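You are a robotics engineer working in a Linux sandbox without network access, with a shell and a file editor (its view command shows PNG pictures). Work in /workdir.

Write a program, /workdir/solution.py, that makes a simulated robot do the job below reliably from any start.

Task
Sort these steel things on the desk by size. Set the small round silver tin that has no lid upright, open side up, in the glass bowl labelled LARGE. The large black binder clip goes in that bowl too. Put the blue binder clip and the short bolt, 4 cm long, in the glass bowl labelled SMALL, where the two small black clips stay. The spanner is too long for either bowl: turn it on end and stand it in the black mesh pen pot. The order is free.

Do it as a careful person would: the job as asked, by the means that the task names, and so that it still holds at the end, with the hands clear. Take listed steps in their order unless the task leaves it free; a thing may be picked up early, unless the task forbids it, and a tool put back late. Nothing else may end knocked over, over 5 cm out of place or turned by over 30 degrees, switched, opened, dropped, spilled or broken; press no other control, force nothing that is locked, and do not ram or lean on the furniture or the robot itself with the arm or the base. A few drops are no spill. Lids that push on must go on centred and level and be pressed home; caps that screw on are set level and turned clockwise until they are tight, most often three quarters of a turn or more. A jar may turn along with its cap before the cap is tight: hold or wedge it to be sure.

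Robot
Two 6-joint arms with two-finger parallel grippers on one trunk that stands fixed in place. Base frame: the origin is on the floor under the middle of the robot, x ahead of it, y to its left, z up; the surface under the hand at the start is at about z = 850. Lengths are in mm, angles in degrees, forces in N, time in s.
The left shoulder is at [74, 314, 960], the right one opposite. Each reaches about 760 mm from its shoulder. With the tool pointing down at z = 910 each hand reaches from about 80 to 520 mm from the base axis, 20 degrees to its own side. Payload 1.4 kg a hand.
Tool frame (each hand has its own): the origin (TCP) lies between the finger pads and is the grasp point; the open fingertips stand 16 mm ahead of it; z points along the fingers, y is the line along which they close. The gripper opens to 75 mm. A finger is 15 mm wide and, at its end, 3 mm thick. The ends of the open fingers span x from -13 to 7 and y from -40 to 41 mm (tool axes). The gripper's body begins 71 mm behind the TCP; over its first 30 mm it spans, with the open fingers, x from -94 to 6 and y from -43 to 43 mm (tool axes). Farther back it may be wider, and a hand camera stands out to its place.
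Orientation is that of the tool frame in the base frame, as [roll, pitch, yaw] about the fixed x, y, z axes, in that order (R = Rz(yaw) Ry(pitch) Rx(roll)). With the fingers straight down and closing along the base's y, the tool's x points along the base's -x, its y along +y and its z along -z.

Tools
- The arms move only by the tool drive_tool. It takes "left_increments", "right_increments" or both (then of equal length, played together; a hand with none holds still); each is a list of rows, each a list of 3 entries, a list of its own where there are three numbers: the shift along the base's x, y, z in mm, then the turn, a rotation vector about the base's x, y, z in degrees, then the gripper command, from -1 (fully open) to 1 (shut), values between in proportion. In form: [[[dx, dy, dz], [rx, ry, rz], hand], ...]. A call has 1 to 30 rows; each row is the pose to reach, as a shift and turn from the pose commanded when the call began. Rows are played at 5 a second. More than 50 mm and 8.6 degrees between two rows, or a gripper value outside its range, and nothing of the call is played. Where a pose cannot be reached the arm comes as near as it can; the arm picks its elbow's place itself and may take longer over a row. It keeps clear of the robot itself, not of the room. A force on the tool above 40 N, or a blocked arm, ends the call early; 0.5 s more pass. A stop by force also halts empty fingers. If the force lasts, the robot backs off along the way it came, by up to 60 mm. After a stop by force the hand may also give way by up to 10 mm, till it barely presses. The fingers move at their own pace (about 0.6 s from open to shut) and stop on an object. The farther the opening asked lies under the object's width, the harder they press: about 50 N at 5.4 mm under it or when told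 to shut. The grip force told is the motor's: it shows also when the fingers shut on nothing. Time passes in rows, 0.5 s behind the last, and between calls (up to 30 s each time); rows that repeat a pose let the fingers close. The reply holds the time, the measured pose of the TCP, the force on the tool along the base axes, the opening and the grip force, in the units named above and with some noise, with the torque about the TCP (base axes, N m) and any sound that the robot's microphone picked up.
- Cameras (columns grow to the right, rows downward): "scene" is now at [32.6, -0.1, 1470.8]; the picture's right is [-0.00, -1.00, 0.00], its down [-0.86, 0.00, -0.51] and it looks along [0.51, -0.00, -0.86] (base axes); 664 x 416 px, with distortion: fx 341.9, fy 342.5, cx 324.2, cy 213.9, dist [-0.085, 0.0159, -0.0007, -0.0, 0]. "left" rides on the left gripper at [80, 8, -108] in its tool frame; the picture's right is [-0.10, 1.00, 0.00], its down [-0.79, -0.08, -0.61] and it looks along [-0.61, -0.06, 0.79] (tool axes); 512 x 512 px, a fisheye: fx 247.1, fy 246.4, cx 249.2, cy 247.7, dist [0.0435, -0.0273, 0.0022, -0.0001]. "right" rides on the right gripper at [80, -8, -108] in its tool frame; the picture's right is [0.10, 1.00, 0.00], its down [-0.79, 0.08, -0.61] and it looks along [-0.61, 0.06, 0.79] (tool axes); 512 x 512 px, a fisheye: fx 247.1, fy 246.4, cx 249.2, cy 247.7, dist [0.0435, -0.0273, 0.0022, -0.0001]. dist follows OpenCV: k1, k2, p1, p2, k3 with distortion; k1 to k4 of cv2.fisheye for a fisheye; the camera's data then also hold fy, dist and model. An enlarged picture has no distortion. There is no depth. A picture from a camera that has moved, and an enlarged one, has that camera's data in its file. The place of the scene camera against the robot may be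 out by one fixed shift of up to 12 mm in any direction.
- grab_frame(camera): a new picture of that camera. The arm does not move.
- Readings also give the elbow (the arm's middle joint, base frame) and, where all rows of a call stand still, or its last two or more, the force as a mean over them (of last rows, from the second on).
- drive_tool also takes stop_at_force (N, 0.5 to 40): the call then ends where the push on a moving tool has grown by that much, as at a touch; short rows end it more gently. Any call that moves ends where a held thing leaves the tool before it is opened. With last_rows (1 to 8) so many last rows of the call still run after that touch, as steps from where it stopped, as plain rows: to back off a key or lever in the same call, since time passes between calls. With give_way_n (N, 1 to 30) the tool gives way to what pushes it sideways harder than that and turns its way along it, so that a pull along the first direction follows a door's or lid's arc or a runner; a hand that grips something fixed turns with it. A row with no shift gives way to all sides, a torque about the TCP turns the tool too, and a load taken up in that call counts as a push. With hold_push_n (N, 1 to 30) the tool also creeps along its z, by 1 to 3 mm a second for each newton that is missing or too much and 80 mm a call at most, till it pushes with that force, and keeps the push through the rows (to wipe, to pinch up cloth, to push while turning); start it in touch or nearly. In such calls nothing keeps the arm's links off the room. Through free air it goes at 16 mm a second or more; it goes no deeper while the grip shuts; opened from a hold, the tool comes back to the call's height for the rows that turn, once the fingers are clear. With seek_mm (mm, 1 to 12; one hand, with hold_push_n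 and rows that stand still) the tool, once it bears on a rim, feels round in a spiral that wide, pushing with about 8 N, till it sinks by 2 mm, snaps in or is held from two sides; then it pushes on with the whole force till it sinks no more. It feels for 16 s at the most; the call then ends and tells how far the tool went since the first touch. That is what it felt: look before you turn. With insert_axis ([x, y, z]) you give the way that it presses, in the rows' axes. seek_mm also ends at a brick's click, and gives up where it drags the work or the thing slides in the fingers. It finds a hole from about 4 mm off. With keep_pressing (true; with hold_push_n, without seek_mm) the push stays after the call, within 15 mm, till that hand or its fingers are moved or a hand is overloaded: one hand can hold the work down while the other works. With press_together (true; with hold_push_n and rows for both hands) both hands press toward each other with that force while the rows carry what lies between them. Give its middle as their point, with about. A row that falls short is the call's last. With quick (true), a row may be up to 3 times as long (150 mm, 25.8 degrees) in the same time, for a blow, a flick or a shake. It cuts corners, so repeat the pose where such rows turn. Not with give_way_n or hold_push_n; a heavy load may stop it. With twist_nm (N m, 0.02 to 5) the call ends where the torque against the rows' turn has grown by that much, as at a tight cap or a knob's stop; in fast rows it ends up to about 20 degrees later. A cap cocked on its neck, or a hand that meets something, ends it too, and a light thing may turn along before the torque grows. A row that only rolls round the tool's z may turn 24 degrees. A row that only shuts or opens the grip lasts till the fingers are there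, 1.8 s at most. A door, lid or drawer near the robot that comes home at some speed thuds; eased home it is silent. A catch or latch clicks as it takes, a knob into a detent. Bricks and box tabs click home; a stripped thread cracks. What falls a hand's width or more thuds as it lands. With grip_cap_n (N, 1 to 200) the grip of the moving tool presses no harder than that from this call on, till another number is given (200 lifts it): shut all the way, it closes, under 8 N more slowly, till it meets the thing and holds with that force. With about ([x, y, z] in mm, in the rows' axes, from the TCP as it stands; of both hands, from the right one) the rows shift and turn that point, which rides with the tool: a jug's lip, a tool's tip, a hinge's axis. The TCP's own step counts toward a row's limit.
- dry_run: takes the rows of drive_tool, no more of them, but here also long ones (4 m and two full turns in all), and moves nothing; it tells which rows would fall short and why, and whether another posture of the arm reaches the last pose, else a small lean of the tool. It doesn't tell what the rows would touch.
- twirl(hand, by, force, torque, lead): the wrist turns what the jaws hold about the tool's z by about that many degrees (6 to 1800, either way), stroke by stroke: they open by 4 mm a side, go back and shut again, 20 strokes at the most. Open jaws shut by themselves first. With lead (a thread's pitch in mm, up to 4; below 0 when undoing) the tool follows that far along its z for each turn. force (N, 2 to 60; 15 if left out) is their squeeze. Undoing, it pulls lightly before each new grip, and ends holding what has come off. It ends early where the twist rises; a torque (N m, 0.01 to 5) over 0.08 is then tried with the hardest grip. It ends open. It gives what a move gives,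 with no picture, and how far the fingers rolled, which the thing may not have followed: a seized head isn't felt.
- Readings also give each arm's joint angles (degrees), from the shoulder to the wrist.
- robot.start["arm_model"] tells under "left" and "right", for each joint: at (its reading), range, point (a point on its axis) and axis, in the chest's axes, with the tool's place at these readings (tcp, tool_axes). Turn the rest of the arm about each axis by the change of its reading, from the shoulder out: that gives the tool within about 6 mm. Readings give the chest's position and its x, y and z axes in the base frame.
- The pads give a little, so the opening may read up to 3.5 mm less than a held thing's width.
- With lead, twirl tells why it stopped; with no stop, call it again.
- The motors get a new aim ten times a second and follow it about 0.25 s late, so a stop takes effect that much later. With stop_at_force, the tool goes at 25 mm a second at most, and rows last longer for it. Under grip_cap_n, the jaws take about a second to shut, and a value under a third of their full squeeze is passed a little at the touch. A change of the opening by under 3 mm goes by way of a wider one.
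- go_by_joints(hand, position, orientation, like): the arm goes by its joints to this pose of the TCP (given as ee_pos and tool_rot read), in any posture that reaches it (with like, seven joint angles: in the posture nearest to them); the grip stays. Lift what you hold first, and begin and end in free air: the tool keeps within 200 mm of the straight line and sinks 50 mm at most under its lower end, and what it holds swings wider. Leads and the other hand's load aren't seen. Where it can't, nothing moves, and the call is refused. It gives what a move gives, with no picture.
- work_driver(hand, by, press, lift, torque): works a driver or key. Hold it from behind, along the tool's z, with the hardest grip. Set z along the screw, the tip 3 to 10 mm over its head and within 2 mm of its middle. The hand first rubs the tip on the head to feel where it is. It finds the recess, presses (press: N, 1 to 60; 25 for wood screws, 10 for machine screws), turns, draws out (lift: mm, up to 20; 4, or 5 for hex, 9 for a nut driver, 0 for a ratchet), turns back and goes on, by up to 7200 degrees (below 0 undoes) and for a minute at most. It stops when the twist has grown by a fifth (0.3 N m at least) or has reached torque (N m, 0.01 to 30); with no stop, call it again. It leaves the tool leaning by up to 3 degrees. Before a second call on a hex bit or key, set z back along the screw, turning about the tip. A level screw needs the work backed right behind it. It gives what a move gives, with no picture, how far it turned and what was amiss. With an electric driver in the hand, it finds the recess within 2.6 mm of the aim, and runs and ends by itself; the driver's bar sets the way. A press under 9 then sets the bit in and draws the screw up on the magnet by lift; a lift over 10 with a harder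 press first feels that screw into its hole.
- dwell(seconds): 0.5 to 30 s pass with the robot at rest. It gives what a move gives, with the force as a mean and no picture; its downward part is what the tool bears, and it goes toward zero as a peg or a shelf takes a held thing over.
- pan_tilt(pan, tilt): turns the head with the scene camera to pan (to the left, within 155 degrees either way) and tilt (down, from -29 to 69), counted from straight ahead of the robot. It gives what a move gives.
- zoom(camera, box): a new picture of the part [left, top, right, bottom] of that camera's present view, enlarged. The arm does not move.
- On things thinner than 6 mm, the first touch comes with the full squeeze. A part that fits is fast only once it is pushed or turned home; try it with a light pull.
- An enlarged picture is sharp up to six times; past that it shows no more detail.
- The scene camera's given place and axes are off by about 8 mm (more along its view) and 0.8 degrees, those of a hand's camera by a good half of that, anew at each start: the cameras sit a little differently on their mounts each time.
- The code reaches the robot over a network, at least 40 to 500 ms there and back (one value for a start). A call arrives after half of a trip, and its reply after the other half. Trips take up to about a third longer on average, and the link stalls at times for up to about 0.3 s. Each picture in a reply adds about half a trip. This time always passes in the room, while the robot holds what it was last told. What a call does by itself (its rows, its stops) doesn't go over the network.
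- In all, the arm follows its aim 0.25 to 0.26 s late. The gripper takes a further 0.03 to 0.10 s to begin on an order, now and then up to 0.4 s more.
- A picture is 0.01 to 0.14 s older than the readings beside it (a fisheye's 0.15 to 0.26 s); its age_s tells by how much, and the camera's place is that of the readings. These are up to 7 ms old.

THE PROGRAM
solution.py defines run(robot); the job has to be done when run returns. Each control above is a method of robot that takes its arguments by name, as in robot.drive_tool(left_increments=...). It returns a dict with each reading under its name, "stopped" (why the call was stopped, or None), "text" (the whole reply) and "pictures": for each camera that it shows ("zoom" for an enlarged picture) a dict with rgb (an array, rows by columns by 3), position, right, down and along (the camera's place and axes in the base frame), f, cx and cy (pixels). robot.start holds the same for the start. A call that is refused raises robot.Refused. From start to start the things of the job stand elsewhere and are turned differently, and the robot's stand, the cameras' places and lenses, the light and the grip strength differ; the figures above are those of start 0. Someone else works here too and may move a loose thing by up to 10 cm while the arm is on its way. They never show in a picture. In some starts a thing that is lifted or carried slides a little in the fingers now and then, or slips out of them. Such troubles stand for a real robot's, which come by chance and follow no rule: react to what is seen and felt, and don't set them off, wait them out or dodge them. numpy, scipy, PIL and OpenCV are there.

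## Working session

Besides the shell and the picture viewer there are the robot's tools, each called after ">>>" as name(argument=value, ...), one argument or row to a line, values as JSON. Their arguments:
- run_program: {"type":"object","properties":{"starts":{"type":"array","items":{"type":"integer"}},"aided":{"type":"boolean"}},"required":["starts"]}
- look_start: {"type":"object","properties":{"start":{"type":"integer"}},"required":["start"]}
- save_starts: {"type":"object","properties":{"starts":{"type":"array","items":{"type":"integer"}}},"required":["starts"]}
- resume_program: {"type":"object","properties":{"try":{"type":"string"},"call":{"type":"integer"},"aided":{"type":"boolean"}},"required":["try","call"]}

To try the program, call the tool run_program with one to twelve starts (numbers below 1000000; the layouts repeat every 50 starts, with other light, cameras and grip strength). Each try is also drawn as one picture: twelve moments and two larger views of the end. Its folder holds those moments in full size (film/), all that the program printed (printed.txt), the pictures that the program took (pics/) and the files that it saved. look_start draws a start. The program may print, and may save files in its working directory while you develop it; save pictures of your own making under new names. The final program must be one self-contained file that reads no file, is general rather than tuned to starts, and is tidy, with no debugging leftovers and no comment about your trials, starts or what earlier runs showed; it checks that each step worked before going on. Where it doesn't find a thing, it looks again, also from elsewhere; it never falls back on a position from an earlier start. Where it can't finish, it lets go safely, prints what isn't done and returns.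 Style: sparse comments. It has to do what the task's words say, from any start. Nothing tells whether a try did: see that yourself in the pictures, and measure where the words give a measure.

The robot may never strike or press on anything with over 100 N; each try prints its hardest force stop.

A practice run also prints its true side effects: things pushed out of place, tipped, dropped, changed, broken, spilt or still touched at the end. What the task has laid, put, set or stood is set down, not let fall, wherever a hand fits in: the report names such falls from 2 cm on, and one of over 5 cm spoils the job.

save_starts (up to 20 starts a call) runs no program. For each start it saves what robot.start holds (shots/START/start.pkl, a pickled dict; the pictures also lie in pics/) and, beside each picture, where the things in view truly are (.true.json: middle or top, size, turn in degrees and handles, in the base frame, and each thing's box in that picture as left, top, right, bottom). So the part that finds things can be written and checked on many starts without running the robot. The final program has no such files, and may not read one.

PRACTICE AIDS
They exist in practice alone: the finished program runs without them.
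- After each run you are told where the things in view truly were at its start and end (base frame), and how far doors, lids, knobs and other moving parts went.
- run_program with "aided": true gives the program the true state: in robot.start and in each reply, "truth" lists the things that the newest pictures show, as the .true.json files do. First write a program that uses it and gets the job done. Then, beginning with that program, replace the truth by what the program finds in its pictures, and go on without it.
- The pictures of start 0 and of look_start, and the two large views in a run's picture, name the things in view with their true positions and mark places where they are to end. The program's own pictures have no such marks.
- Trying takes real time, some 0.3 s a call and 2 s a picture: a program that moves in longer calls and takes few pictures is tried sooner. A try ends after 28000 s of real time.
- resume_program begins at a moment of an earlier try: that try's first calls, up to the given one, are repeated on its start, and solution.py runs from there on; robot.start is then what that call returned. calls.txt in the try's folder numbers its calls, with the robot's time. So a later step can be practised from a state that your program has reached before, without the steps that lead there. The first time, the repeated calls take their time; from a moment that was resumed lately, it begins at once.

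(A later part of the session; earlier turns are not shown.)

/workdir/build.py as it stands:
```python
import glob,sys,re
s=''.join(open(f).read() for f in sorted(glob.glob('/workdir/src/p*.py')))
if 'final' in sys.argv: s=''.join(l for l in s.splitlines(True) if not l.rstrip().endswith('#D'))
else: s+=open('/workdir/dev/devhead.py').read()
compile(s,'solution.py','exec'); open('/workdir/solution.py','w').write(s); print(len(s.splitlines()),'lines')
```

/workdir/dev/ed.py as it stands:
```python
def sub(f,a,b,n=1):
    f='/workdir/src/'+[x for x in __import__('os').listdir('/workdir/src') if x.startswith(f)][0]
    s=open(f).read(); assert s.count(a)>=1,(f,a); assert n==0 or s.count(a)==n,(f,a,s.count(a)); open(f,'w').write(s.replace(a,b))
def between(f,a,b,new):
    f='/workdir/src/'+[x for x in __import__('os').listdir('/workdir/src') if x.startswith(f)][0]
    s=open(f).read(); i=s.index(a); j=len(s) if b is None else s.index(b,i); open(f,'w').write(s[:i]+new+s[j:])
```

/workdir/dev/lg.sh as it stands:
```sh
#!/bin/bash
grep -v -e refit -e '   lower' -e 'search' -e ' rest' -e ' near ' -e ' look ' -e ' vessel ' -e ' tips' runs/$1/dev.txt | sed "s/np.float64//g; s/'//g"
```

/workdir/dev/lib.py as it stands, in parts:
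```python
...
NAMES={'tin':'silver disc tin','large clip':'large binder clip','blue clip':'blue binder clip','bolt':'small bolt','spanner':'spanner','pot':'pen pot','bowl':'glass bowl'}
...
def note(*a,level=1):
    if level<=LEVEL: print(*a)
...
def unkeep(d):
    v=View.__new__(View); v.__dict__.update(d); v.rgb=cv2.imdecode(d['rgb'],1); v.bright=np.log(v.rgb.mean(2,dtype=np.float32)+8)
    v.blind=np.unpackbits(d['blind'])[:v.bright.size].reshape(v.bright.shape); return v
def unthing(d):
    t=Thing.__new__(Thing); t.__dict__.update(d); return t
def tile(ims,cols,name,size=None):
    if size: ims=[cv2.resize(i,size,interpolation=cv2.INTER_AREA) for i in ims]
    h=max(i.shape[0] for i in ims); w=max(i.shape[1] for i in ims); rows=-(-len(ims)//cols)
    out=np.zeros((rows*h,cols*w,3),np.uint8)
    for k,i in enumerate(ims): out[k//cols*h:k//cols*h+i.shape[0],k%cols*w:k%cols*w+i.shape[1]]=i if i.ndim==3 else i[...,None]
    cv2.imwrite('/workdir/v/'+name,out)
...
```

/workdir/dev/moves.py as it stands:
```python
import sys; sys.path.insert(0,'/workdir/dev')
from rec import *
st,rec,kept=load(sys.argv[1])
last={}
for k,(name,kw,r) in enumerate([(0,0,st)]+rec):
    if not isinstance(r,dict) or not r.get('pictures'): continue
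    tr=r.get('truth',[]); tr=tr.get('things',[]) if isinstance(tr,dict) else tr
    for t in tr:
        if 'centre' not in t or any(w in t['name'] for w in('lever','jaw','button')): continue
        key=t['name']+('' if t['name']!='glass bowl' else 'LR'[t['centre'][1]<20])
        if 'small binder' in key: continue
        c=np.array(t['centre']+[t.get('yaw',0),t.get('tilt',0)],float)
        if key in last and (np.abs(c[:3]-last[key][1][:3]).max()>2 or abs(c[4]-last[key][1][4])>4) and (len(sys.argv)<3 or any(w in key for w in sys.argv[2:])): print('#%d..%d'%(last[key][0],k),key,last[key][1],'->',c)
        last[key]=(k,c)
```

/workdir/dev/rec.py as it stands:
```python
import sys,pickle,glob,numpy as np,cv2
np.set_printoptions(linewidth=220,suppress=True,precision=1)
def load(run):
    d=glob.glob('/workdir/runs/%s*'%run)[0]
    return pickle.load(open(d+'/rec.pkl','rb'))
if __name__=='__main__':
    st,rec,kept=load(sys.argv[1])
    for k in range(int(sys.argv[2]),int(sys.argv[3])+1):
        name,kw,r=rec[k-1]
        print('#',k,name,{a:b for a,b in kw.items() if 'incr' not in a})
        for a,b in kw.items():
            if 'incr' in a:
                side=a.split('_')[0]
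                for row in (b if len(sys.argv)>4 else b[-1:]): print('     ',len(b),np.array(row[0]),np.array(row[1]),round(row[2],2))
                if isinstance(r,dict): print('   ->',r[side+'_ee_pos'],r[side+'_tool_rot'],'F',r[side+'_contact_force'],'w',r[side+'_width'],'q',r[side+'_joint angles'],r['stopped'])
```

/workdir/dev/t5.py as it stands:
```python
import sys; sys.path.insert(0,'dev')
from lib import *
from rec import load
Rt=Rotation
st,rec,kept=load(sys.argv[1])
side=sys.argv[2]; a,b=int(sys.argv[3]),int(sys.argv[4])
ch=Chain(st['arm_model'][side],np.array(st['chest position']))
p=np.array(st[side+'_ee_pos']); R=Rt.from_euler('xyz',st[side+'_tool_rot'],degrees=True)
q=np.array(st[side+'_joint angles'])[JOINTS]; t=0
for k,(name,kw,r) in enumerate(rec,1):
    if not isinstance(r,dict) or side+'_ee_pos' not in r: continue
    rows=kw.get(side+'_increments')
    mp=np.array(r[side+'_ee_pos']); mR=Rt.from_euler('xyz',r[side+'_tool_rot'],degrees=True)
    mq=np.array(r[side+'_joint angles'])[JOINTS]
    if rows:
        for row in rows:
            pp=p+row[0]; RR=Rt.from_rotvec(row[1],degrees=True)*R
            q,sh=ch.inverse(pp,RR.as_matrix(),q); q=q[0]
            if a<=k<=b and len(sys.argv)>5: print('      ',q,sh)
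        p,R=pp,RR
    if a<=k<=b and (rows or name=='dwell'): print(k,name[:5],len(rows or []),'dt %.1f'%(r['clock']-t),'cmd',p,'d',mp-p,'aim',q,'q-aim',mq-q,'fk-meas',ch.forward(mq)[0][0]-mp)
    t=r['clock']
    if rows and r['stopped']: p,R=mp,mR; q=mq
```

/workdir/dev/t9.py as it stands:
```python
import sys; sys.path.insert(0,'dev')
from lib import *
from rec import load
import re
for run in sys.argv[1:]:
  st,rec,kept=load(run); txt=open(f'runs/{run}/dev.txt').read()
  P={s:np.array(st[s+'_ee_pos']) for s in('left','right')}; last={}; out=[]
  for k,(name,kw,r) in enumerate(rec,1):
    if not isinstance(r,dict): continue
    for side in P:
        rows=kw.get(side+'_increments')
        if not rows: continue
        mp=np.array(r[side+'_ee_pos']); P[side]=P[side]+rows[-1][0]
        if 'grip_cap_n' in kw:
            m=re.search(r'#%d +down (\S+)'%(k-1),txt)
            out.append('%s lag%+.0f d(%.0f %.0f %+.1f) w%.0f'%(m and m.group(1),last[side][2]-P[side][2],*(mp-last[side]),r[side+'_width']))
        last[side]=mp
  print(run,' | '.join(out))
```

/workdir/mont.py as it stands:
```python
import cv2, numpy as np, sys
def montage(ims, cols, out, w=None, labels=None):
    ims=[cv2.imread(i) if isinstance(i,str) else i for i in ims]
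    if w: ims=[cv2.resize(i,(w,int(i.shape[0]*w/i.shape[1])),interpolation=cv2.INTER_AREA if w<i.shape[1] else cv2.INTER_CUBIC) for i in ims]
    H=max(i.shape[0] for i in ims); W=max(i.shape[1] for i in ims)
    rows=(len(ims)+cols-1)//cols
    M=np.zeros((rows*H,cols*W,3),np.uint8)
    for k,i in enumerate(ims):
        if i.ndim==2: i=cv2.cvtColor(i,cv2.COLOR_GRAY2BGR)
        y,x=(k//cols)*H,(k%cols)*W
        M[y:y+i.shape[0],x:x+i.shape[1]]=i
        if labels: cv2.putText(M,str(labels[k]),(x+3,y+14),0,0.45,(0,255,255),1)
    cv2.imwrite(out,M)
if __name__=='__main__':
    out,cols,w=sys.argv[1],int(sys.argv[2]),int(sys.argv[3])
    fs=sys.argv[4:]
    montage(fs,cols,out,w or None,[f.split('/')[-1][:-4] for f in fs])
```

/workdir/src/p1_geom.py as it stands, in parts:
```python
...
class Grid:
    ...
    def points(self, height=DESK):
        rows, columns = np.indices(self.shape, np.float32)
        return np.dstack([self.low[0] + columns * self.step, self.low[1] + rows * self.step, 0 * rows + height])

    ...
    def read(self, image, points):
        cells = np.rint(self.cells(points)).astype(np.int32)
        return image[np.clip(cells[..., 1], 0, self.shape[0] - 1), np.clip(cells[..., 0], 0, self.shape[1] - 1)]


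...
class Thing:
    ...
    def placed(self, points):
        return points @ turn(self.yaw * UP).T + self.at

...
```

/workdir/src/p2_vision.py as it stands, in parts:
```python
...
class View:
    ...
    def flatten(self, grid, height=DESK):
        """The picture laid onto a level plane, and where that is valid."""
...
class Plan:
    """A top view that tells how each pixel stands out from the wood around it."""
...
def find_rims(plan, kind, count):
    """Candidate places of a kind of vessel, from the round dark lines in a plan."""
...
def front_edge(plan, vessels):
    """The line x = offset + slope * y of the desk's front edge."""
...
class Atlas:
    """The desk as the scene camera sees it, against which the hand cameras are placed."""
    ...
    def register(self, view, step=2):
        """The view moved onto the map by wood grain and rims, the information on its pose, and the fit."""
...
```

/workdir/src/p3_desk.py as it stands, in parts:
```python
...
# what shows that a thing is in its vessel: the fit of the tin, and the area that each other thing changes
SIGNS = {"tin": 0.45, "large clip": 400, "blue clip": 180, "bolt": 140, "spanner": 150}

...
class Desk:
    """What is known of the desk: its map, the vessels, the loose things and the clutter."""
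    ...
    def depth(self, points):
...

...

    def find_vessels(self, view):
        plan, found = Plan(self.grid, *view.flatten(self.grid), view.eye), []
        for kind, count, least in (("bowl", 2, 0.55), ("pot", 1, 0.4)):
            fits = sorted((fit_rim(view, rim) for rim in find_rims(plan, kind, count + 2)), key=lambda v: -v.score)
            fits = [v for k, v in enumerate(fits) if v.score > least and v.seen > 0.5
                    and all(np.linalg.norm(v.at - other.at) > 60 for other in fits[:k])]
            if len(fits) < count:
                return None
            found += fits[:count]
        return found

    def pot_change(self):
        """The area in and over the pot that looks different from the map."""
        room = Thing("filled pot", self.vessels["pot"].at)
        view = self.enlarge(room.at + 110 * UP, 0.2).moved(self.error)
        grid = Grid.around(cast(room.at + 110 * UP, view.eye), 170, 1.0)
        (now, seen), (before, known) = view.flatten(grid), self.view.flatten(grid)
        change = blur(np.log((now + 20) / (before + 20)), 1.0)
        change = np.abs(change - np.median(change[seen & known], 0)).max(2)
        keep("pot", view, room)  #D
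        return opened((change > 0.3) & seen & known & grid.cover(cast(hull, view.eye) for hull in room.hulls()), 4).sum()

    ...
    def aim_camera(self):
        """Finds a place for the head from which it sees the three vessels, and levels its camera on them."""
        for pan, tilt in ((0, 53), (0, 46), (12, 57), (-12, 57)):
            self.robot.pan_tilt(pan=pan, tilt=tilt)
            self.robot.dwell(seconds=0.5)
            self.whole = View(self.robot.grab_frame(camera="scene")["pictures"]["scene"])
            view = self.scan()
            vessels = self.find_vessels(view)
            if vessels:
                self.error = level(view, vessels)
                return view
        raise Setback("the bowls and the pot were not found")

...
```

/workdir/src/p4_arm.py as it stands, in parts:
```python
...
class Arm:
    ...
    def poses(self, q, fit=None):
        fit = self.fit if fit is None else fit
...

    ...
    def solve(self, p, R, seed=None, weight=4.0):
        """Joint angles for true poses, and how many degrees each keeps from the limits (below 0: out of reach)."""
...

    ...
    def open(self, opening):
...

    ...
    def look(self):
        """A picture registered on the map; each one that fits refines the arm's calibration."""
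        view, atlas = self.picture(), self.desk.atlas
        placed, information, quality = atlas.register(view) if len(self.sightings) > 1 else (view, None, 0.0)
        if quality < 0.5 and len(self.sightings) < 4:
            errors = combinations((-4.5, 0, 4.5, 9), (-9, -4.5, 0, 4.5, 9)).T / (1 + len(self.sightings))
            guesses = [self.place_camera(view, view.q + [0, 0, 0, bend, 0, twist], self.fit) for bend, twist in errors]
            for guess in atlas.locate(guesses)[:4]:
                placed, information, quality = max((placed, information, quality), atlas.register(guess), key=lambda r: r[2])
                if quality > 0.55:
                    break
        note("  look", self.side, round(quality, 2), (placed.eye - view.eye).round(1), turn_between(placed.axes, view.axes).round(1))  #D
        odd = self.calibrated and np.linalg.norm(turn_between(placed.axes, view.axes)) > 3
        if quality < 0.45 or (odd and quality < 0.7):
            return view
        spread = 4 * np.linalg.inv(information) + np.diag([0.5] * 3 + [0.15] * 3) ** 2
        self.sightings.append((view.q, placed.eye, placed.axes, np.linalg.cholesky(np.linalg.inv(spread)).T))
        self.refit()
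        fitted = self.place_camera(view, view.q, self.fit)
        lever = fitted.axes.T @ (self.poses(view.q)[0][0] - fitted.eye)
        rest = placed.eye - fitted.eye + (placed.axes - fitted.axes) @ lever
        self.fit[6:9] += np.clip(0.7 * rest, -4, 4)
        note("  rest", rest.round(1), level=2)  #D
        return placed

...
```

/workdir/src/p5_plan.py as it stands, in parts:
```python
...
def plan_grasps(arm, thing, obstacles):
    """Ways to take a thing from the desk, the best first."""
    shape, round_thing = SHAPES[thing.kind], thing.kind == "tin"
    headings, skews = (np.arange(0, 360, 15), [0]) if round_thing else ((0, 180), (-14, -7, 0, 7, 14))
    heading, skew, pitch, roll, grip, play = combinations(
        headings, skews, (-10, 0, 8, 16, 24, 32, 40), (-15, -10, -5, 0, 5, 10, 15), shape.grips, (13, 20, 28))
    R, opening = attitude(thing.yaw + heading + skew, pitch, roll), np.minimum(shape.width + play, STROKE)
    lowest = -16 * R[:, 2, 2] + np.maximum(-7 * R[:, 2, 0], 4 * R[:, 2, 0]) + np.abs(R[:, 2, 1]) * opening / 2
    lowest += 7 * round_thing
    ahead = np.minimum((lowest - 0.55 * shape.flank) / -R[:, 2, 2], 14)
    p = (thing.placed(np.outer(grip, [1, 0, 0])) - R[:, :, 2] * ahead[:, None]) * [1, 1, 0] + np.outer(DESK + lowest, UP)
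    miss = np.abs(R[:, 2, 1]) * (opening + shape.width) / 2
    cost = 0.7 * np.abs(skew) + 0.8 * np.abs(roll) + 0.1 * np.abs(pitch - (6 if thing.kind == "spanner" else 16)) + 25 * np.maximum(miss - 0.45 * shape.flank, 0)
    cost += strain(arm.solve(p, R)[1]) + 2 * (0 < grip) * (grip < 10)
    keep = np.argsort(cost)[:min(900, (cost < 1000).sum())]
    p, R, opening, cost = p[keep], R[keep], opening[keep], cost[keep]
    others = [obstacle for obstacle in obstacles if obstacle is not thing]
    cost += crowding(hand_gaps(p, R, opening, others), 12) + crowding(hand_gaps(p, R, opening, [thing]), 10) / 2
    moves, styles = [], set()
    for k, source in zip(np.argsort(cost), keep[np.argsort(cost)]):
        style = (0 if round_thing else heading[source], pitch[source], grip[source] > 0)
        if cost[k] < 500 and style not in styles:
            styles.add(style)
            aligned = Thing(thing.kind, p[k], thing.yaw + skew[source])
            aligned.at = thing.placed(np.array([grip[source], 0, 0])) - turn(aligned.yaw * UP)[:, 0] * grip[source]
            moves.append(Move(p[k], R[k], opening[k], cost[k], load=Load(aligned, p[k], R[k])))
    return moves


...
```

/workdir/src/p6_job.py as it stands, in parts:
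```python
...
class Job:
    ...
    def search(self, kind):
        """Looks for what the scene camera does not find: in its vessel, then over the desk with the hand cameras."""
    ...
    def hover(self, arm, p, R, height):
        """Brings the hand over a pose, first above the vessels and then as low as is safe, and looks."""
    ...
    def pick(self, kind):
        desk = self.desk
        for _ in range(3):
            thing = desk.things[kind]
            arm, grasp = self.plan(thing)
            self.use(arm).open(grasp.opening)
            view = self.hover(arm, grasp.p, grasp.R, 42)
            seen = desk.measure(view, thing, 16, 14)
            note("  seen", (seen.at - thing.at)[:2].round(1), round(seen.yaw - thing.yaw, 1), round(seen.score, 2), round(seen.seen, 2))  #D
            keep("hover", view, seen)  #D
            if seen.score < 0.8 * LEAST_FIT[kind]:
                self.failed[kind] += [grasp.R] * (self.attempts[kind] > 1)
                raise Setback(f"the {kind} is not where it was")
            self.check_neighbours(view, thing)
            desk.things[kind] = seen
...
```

```bash
cd /workdir; grep -A32 'pick blue' runs/010_start18/dev.txt | grep -v -e refit -e vessel | sed "s/np.float64//g" | head -30; python3 dev/moves.py 010_start18 blue; python3 dev/t9.py 010_start{14,15,16,17,18,19,0}; grep -h ' sign ' runs/010*/dev.txt | awk '{print $3,$NF}' | sort | cut -c1-14 | tr '\n' ';'
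```

```text
#175  pick blue clip right c2 ypr(-11 40 0) o47 -> c16 ypr(120 -0 -10) o25 gap7 [  3.5   8.3   8.3  15.6 -15.6]
#179    look right 0.85 [ 0.  -5.  -0.6] [ 0.4 -0.7  0.1]
#179          rest [-0.1 -1.3 -0.6]
#183    look right 0.83 [ 0.6  4.6 12.2] [-0.3  3.  -0.3]
#183          rest [-2.4  1.3  5. ]
#183    seen [2.  0.5] -1.2 0.74 1.0
#183    near bolt 0.47 1.0
#186           lower 15.0 9.4 -0.1 [ 4.7 -0.  35. ] [-0.1 -1.2  0.1]
#187           lower 15.0 14.2 5.6 [ 0.5  0.5 20.9] [-0.   0.  -0.1]
#188           lower 8.9 9.7 6.4 [-0.7  0.2 11.2] [-0.   0.1 -0.1]
#189           lower 3.1 2.5 5.7 [ 0.1 -0.1  8.7] [-0.   0.1 -0.1]
#190           lower 2.0 2.5 6.3 [-0.8  0.6  6.2] [-0.   0.1 -0.1]
#191           lower 2.0 0.9 6.0 [-0.4  0.3  5.3] [-0.1  0.2  0.1]
#192           lower 2.0 0.3 7.1 [-0.4 -0.9  5. ] [-0.  0. -0.]
#193           lower 2.0 0.1 8.9 [-0.3 -0.5  4.9] [-0.1 -0.1 -0. ]
#194           lower 2.0 0.2 10.9 [-0.1 -0.   4.7] [-0.2 -0.1  0. ]
#195           lower 2.0 -0.0 12.8 [-0.2 -0.3  4.7] [-0.2 -0.2 -0.1]
#196           lower 2.0 0.3 14.9 [-0.3 -0.7  4.4] [-0.2 -0.2 -0.1]
#197           lower 2.0 -0.1 16.7 [-0.2 -0.   4.5] [-0.2 -0.2 -0.1]
#198           lower 2.0 0.4 18.9 [-0.3 -0.8  4.1] [-0.2 -0.2 -0.1]
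#199    down 5.3 [-0.5 -1.1  5.3] [-0.4 -0.2 -0.2]
#199 !! Looking again: the fingers met something over the blue clip.
#213        search blue clip [([485.0, -345.0], (0.67), (0.0))]
#213        search spanner [([480.0, 47.0], 0.58, (0.0))]
#213        search bolt [([543.0, -270.0], 0.44, (0.0))]
#213  survey {'left': [616.0, 159.0], 'right': [575.0, -171.0], 'pot': [613.0, -1.0]} {'blue clip': ([486.0, -345.0], 169, 0.69), 'spanner': ([480.0, 47.0], 71, 0.63), 'bolt': ([543.0, -270.0], -32, 0.48)}
#213  pick blue clip right c3 ypr(-11 8 0) o47 -> c20 ypr(20 42 0) o25 gap10 [10.3 10.9  1.  24.   9.9]
#217    look right 0.86 [ 0.9 -4.4 -4.4] [ 0.4 -0.4 -0.1]
#217          rest [ 0.  -1.3 -0.2]
#221    look right 0.88 [-0.   0.8 -1.5] [-0.1 -0.4 -0.3]
#221..242 blue binder clip [ 499. -351.  854.   79.    3.] -> [ 609. -166.  973.  110.   37.]
#243..246 blue binder clip [ 609. -166.  973.  110.   37.] -> [ 610. -165.  947.  110.   37.]
#246..269 blue binder clip [ 610. -165.  947.  110.   37.] -> [ 611. -164.  869.  109.   22.]
010_start14 0.0 lag+2 d(0 0 +0.0) w39 | 0.3 lag+5 d(2 0 +0.3) w31 | -0.8 lag+5 d(1 0 -0.1) w18 | 0.3 lag+5 d(0 -0 -0.1) w5 | -0.7 lag+5 d(-0 -2 -0.1) w12
010_start15 -1.0 lag+1 d(-1 -0 -0.1) w39 | 2.0 lag+6 d(2 -0 -0.1) w31 | -0.1 lag+6 d(-1 0 -0.3) w19 | 0.8 lag+6 d(0 -0 -0.1) w5 | 1.2 lag+5 d(-0 -0 -0.2) w12
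010_start16 -0.7 lag+1 d(-0 -1 -0.3) w39 | 0.6 lag+5 d(-4 -0 +0.2) w32 | 0.2 lag+5 d(-1 -2 -0.4) w18 | 0.5 lag+5 d(1 0 +0.0) w6 | -0.1 lag+5 d(-2 2 +0.0) w14
010_start17 -1.8 lag+2 d(0 -0 -0.1) w40 | 3.4 lag+6 d(3 -1 -0.4) w31 | 2.3 lag+6 d(-3 1 -0.5) w19 | 0.0 lag+5 d(2 2 +0.2) w6 | 0.3 lag+5 d(-5 -1 -0.8) w12
010_start18 -2.2 lag+1 d(-1 0 -2.2) w39 | 0.8 lag+5 d(1 -0 -0.3) w31 | 0.2 lag+5 d(1 -0 -0.1) w18 | -0.6 lag+5 d(-0 -0 -0.2) w6 | 1.7 lag+5 d(-3 0 -0.3) w14
010_start19 0.5 lag+1 d(0 -0 -0.8) w39 | 1.6 lag+5 d(0 0 +0.0) w31 | 1.1 lag+5 d(1 -1 -0.4) w18 | 2.4 lag+6 d(0 -0 +0.1) w6 | 2.2 lag+5 d(-1 -0 +0.1) w12
010_start0 -0.7 lag+2 d(0 -0 +0.0) w39 | 1.0 lag+5 d(-0 0 -0.1) w31 | 1.3 lag+6 d(1 0 -0.2) w18 | 0.2 lag+5 d(1 0 -0.1) w6 | 1.0 lag+5 d(-2 -0 -0.2) w14
blue 1119.5;blue 517.0;blue 534.75;blue 546.0;blue 666.25;blue 791.25;blue 960.75;bolt 1014.0;bolt 242.5;bolt 252.75;bolt 466.25;bolt 476.25;bolt 717.0;bolt 793.25;large 1034.0;large 1108.0;large 1167.25;large 1387.0;large 1399.25;large 1417.25;large 1485.5;spanner 1085;spanner 1125;spanner 1691;spanner 1927;spanner 1928;spanner 1965;spanner 442;tin 0.51153098;tin 0.54654054;tin 0.59998686;tin 0.62160190;tin 0.64004149;tin 0.64877171;tin 0.66229044;
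```

```bash
cd /workdir; grep -h 'inspect' runs/010*/dev.txt | awk '{print $3,$4}' | sort | tr '\n' ';'; echo; cat dev/moves.py; python3 - <<'EOF'
import sys; sys.path.insert(0,'dev')
from lib import *
from rec import load
st,rec,kept=load('010_start18')
last=None
for k,(n,kw,r) in enumerate(rec,1):
    if isinstance(r,dict):
        for t in r.get('truth',[]) if isinstance(r.get('truth'),list) else r.get('truth',{}).get('things',[]):
            if t['name'].startswith('blue binder clip lever'):
                s=str({a:b for a,b in t.items() if a not in('box','centre','name')})[:200]
                v=[b for a,b in t.items() if 'turn' in a or a in('at','value','angle')]
                if str(v)!=last: print(k,s)
                last=str(v)
ims=[]
for k in (179,183,221):
    ims.append(cv2.imdecode(rec[k-1][2]['pictures']['right']['rgb'],1)[...,::-1])
tile(ims,3,'a.png')
EOF
python3 dev/t5.py 010_start18 right 178 186
```

```text
left 0.07;left 0.07;left 0.07;left 0.07;left 0.08;left 0.09;left 0.1;left 0.27;left 0.35;left 0.39;left 0.41;left 0.42;left 0.46;left 0.49;left 0.51;left 0.55;left 0.6;left 0.62;left 0.64;left 0.65;left 0.66;right 0.09;right 0.09;right 0.1;right 0.1;right 0.1;right 0.1;right 0.11;right 0.12;right 0.12;right 0.12;right 0.14;right 0.15;right 0.15;right 0.16;right 0.16;right 0.16;right 0.17;right 0.17;right 0.19;right 0.2;right 0.27;
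import sys; sys.path.insert(0,'/workdir/dev')
from rec import *
st,rec,kept=load(sys.argv[1])
last={}
for k,(name,kw,r) in enumerate([(0,0,st)]+rec):
    if not isinstance(r,dict) or not r.get('pictures'): continue
    tr=r.get('truth',[]); tr=tr.get('things',[]) if isinstance(tr,dict) else tr
    for t in tr:
        if 'centre' not in t or any(w in t['name'] for w in('lever','jaw','button')): continue
        key=t['name']+('' if t['name']!='glass bowl' else 'LR'[t['centre'][1]<20])
        if 'small binder' in key: continue
        c=np.array(t['centre']+[t.get('yaw',0),t.get('tilt',0)],float)
        if key in last and (np.abs(c[:3]-last[key][1][:3]).max()>2 or abs(c[4]-last[key][1][4])>4) and (len(sys.argv)<3 or any(w in key for w in sys.argv[2:])): print('#%d..%d'%(last[key][0],k),key,last[key][1],'->',c)
        last[key]=(k,c)
1 {'moves': 'turns', 'axis': [0.18, 0.98, 0.0], 'pivot': [493.0, -350.0, 855.0], 'now': -0.0, 'shut_open': [0.0, 160.0]}
178 dwell 0 dt 1.3 cmd [ 494.5 -350.8  977.7] d [ 0.5 -0.8  5.3] aim [ -5.5   9.9 100.8  29.1  93.9   2.8] q-aim [-0.2 -0.1 -1.   0.9 -0.2 -0.2] fk-meas [ 0.1 -0.6 -0. ]
181 drive 8 dt 3.2 cmd [ 493.3 -350.3  904.5] d [ 1.3 -0.7  5.6] aim [ -5.4  13.9 113.1  13.   93.9   2.9] q-aim [-0.2 -0.5 -0.5  0.3 -0.2 -0.2] fk-meas [ 0.5 -0.3  0.4]
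182 dwell 0 dt 1.2 cmd [ 493.3 -350.3  904.5] d [ 1.4 -0.5  5.6] aim [ -5.4  13.9 113.1  13.   93.9   2.9] q-aim [-0.1 -0.5 -0.5  0.3 -0.1 -0.2] fk-meas [ 0.4 -0.1  0.4]
184 drive 2 dt 2.0 cmd [ 496.2 -348.8  904.6] d [-3.  -1.  -0.4] aim [ -4.8  14.8 111.7  14.1  95.2   4.4] q-aim [-0.3 -0.4  0.6 -0.1 -0.2 -0.3] fk-meas [ 0.1 -0.3 -0.5]
185 drive 1 dt 0.9 cmd [ 500.5 -348.4  904.5] d [-3.2 -1.2 -0.1] aim [ -4.7  15.3 111.4  13.3  95.3   4.4] q-aim [-0.3 -0.3  0.1  0.6 -0.3 -0.3] fk-meas [ 0.2 -0.1  0.1]
186 drive 2 dt 1.1 cmd [ 500.7 -348.1  889.4] d [ 1.7 -1.2  5.6] aim [ -4.7  16.5 113.8   9.3  95.4   4.5] q-aim [-0.2 -0.5 -0.4  0.2 -0.4 -0.4] fk-meas [-0.1  0.  -0.2]
```

View /workdir/v/a.png

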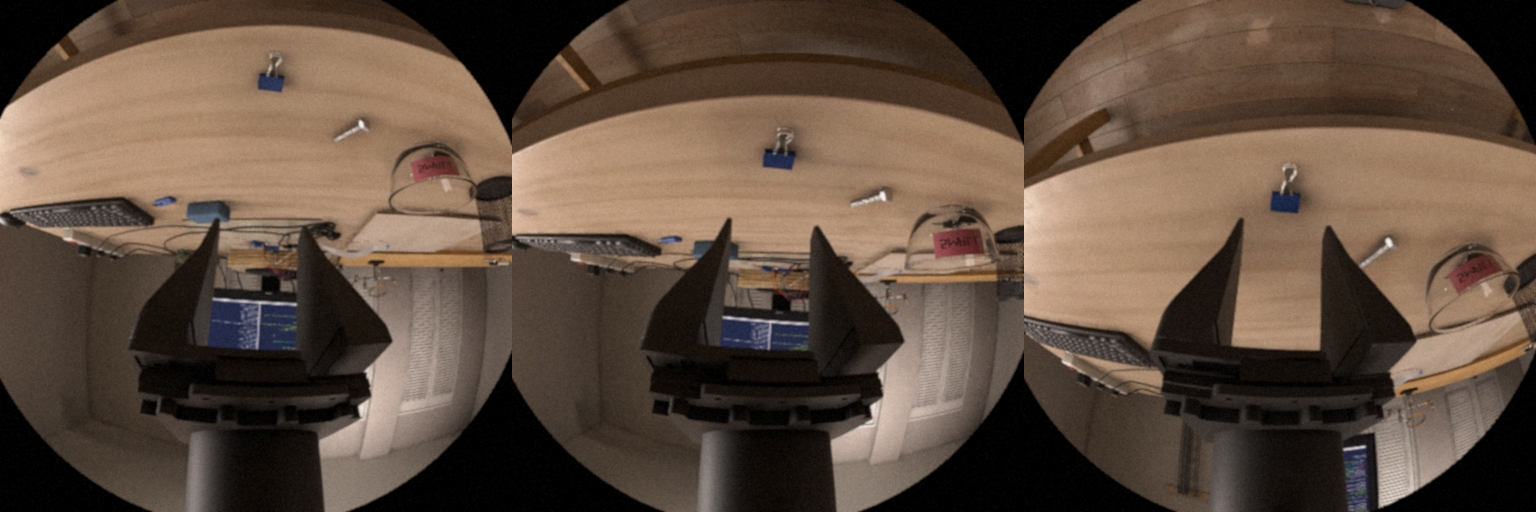

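```bash
cd /workdir; cat > dev/t12.py <<'EOF'
from lib import *
from rec import load
import re
for run in sys.argv[1:]:
    st,rec,kept=load(run); txt=open(f'runs/{run}/dev.txt').read(); d=Desk(None); out=[]
    for tag,n,dd,th in kept:
        if tag=='survey':
            v=unkeep(dd); ves=[unthing(t) for t in th[:3]]; plan=Plan(d.grid,*v.flatten(d.grid),v.eye)
            d.edge=d.edge or front_edge(plan,ves); atlas=Atlas(plan,d.depth(d.grid.points()),ves)
        if tag in('hover',):
            v=unkeep(dd); pl,info,q=atlas.register(v)
            if info is None: out.append('none'); continue
            S=4*np.linalg.inv(info); lever=v.axes@np.array([0,-0.0,135.])
            J=np.hstack([np.eye(3),np.radians(np.cross(np.eye(3),lever)).T]); sg=np.sqrt(np.diag(J@S@J.T))
            m=re.search(r'#%d +rest (.*)'%n,txt); m2=re.search(r'down (\S+)',txt[m.end():]) if m else None
            out.append('h%.0f s%s rot%.2f rest%s d%s'%(v.eye[2]-850,sg,np.sqrt(np.trace(S[3:,3:])),m and m.group(1),m2 and m2.group(1)))
    print(run[9:],' | '.join(out).replace('  ',' '))
EOF
python3 dev/t12.py 010_start{18,14,15,16,17,19,0}
```

```text
18 h108 s[0.6 0.9 0.4] rot0.40 rest[-0.4 1.5 -0. ] d-2.2 | h108 s[0.4 0.6 0.4] rot0.46 rest[-0.1 0.2 -0.6] d0.8 | h100 s[0.7 1.2 1. ] rot0.55 rest[-2.4 1.3 5. ] d5.3 | h139 s[0.3 0.6 0.5] rot0.30 rest[ 0.3 -0.6 -0.7] d0.2 | h130 s[0.4 0.5 0.4] rot0.43 rest[ 0.8 -0.6 -0.1] d-0.6 | h170 s[0.4 0.6 0.5] rot0.39 rest[ 0.1 1.1 -0.2] d1.7
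14 h136 s[0.4 0.7 0.6] rot0.33 rest[-0.1 0.1 0.2] d0.0 | h89 s[0.6 1.3 1. ] rot0.68 rest[-0.  3.3 -1.5] d0.3 | h145 s[0.2 0.4 0.4] rot0.21 rest[ 0.1 -0.5 0.5] d-0.8 | h145 s[0.3 0.6 0.6] rot0.28 rest[-0.2 -0.4 0.1] d0.3 | h156 s[0.5 0.5 0.4] rot0.38 rest[ 0.4 0.3 -1.5] d-0.7
15 h136 s[0.3 0.7 0.6] rot0.31 rest[ 0.1 -0.4 -0.1] d-1.0 | h113 s[0.4 0.5 0.4] rot0.27 rest[-0.2 0.9 0.7] d2.0 | h184 s[0.5 0.4 0.4] rot0.36 rest[-0.3 0.1 -0.3] d-0.1 | h100 s[0.4 0.8 0.5] rot0.51 rest[0.1 0.1 0.6] d0.8 | h162 s[0.5 0.5 0.4] rot0.38 rest[ 0.1 -0.8 0.6] d1.2
16 h123 s[0.8 0.9 0.8] rot0.92 rest[-1.4 -0.6 0.2] d-0.7 | h172 s[0.4 0.7 0.8] rot0.37 rest[-0.1 -0.5 -0.3] d0.6 | h152 s[0.4 0.4 0.6] rot0.55 rest[-0.2 -0.5 0.4] d0.2 | h90 s[1.5 1.3 1.4] rot0.62 rest[ 2.4 -3. -1.3] d0.5 | h110 s[0.4 0.5 0.3] rot0.33 rest[ 0.2 -0.9 0.2] d-0.1
17 h134 s[0.4 1.1 0.9] rot0.48 rest[-0.  0.2 -0.8] d-1.8 | h177 s[0.3 0.5 0.7] rot0.23 rest[-0. -0.3 -0. ] d3.4 | h112 s[0.5 0.9 0.4] rot0.46 rest[ 0.1 -0.7 0.3] d2.3 | h106 s[0.5 0.5 0.3] rot0.41 rest[ 0.2 -0.2 -0.3] d0.0 | h157 s[0.5 0.6 0.3] rot0.38 rest[-0.2 -1.4 -0.5] d0.3
19 h134 s[0.4 0.8 1.1] rot0.45 rest[ 0.4 0.4 -0.5] d0.5 | h169 s[0.3 0.5 0.3] rot0.21 rest[-0.2 -0.  0.5] d1.6 | h88 s[0.6 0.8 0.6] rot0.58 rest[ 0.2 -0.6 -0.3] d1.1 | h159 s[0.3 0.3 0.2] rot0.22 rest[ 0.2 -0.5 0.7] d2.4 | h161 s[0.3 0.4 0.4] rot0.23 rest[ 0.2 -1.1 0.2] d2.2
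0 h139 s[0.9 0.9 0.4] rot0.52 rest[-1. -0.3 0. ] d-0.7 | h150 s[0.5 0.8 0.5] rot0.36 rest[0. 0.7 0. ] d1.0 | h91 s[0.4 1. 0.7] rot0.46 rest[-0.3 0.8 0.5] d1.3 | h164 s[0.3 0.7 0.7] rot0.23 rest[-0.3 0.7 -0.9] d0.2 | h163 s[0.5 0.8 0.9] rot0.49 rest[-0.1 0.5 -1. ] d1.0
```

```bash
cd /workdir; cat > /tmp/e4.py <<'EOF'
import sys; sys.path.insert(0,'dev')
from ed import *
sub('p3','SIGNS = {"tin": 0.45,','SIGNS = {"tin": 0.38,')
between('p3','    def find_vessels(self','    def pot_change','''    def find_vessels(self, view, reaches):
        """The two bowls and the pot, or None."""
        plan, found = Plan(self.grid, *view.flatten(self.grid), view.eye), []
        for kind, count, least in (("bowl", 2, 0.55), ("pot", 3, 0.42)):
            for fit in sorted((fit_rim(view, rim, reaches) for rim in find_rims(plan, kind, 4)), key=lambda v: -v.score):
                apart = all(np.linalg.norm(fit.at - other.at) > 75 for other in found)
                if fit.score > least and fit.seen > 0.5 and apart and len(found) < count:
                    found.append(fit)
            if len(found) < count:
                return None
        return found

''')
sub('p3','''            vessels = self.find_vessels(view)
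            if vessels:''','''            vessels = self.find_vessels(view, (8, 5, 5))
            if vessels:''')
sub('p3','''        vessels = self.find_vessels(view)
        if not vessels:''','''        vessels = self.find_vessels(view, (8, 4, 2, 2)) or self.find_vessels(view, (8, 5, 5))
        if not vessels:''')
between('p4','        lever = fitted.axes.T','        note("  rest"','''        lever = self.poses(view.q)[0][0] - fitted.eye
        rest = placed.eye - fitted.eye + (placed.axes @ fitted.axes.T - np.eye(3)) @ lever
        effect = np.hstack([np.eye(3), np.radians(np.cross(np.eye(3), lever)).T])
        doubt = 4 * effect @ np.linalg.inv(information) @ effect.T
        self.fit[6:9] += np.clip(np.linalg.solve(np.eye(3) + 1.6 * doubt, rest), -4, 4)
''')
sub('p5','''    cost = 0.7 * np.abs(skew) + 0.8 * np.abs(roll) + 0.1 * np.abs(pitch - (6 if thing.kind == "spanner" else 16)) + 25 * np.maximum(miss - 0.45 * shape.flank, 0)
''','''    cost = 0.7 * np.abs(skew) + 0.8 * np.abs(roll) + 25 * np.maximum(miss - 0.45 * shape.flank, 0)
    cost += 0.1 * np.abs(pitch - (6 if thing.kind == "spanner" else 16)) + 0.7 * np.maximum(pitch - 26, 0)
''')
sub('p6','''        view = self.hover(arm, grasp.p, grasp.R, 42)''','''        view = self.hover(arm, grasp.p, grasp.R, max(42, 105 - (grasp.R @ arm.mount[0])[2]))''')
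EOF
python3 /tmp/e4.py && python3 build.py; cat > dev/t13.py <<'EOF'
from lib import *
from rec import load
import re
def things(r):
    tr=r.get('truth',[]); return tr.get('things',[]) if isinstance(tr,dict) else tr
for run in sys.argv[1:]:
    st,rec,kept=load(run); txt=open(f'runs/{run}/dev.txt').read(); out=[]
    picks=[(int(m.group(1)),m.group(2)) for m in re.finditer(r'#(\d+) +pick (tin|large clip|blue clip|bolt|spanner)',txt)]
    for tag,n,dd,th in kept:
        if tag!='over': continue
        kind=[k for i,k in picks if i<=n][-1]
        m=re.search(r'#(\d+) +set (.*)',txt[txt.index('#%d '%n):])
        if not m: continue
        a=re.search(r'\[(.*?)\]',m.group(2)).group(1).split()
        T=things(rec[n-1][2]); t=[t for t in T if t['name']==NAMES[kind] and 'centre' in t]
        if not t: out.append(kind+' unseen'); continue
        t=t[0]; c=np.array(t['centre'][:2])
        if kind=='spanner': out.append('sp tilt%d'%t['tilt']); continue
        B=[np.array(b['centre'][:2]) for b in T+things(st) if b['name']=='glass bowl']
        b=min(B[:len([b for b in T if b['name']=='glass bowl'])] or B,key=lambda b:np.linalg.norm(b-c))
        out.append('%s %s t%d'%(kind[:5],(c-b-np.array(a[3:5],float)).round().astype(int),t['tilt']))
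    print(run[:3],run[9:],' | '.join(out))
EOF
python3 dev/t13.py 010_start{14,15,16,17,18,19,0} 009_start{5,7,8,9,10,11,12}
```

```text
1784 lines
010 14 tin [2 1] t5 | large [ 1 -1] t6 | blue  [ 2 -1] t26 | bolt [1 4] t28 | sp tilt86
010 15 tin [4 2] t1 | large [-3  0] t15 | blue  [ 2 -1] t39 | bolt [-2  2] t24 | sp tilt85
010 16 tin [ 4 -1] t2 | large [-2 -3] t12 | blue  [-2 -1] t12 | bolt [0 8] t16 | sp tilt88
010 17 tin [2 0] t0 | large [1 0] t16 | blue  [0 0] t3 | bolt [-2  4] t21 | sp tilt85
010 18 tin [ 4 -1] t5 | large [4 3] t16 | blue  [ 2 -1] t37 | bolt [3 0] t18 | sp tilt84
010 19 tin [-1 -2] t4 | large [2 2] t6 | blue  [ 1 -2] t38 | bolt [2 2] t25 | sp tilt85
010 0 tin [2 2] t1 | large [-1  2] t6 | blue  [ 1 -4] t6 | bolt [-2  2] t33 | sp tilt78
009 5 tin [1 0] t1 | large [1 1] t11 | blue  [4 1] t29 | bolt [1 3] t8 | sp tilt79
009 7 tin [2 2] t0 | large [ 0 -1] t14 | blue  [5 1] t38 | bolt [-2  3] t15 | sp tilt78
009 8 tin [2 2] t1 | large [-3 -1] t24 | blue  [-2  1] t29 | bolt [4 2] t14 | sp tilt77
009 9 tin [1 2] t6 | large [-2 -2] t11 | blue  [ 3 -1] t38 | bolt [-1  2] t13 | sp tilt93
009 10 tin [-3  1] t1 | large [ 1 -6] t23 | blue  [ 1 -1] t37 | bolt [-3 -3] t53 | sp tilt85
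009 11 tin [1 3] t7 | large [1 1] t16 | blue  [ 3 -1] t16 | bolt [1 1] t28 | sp tilt97
009 12 tin [2 1] t9 | large [ 0 -5] t17 | blue  [ 0 -2] t30 | bolt [ 1 -1] t44 | sp tilt85
```

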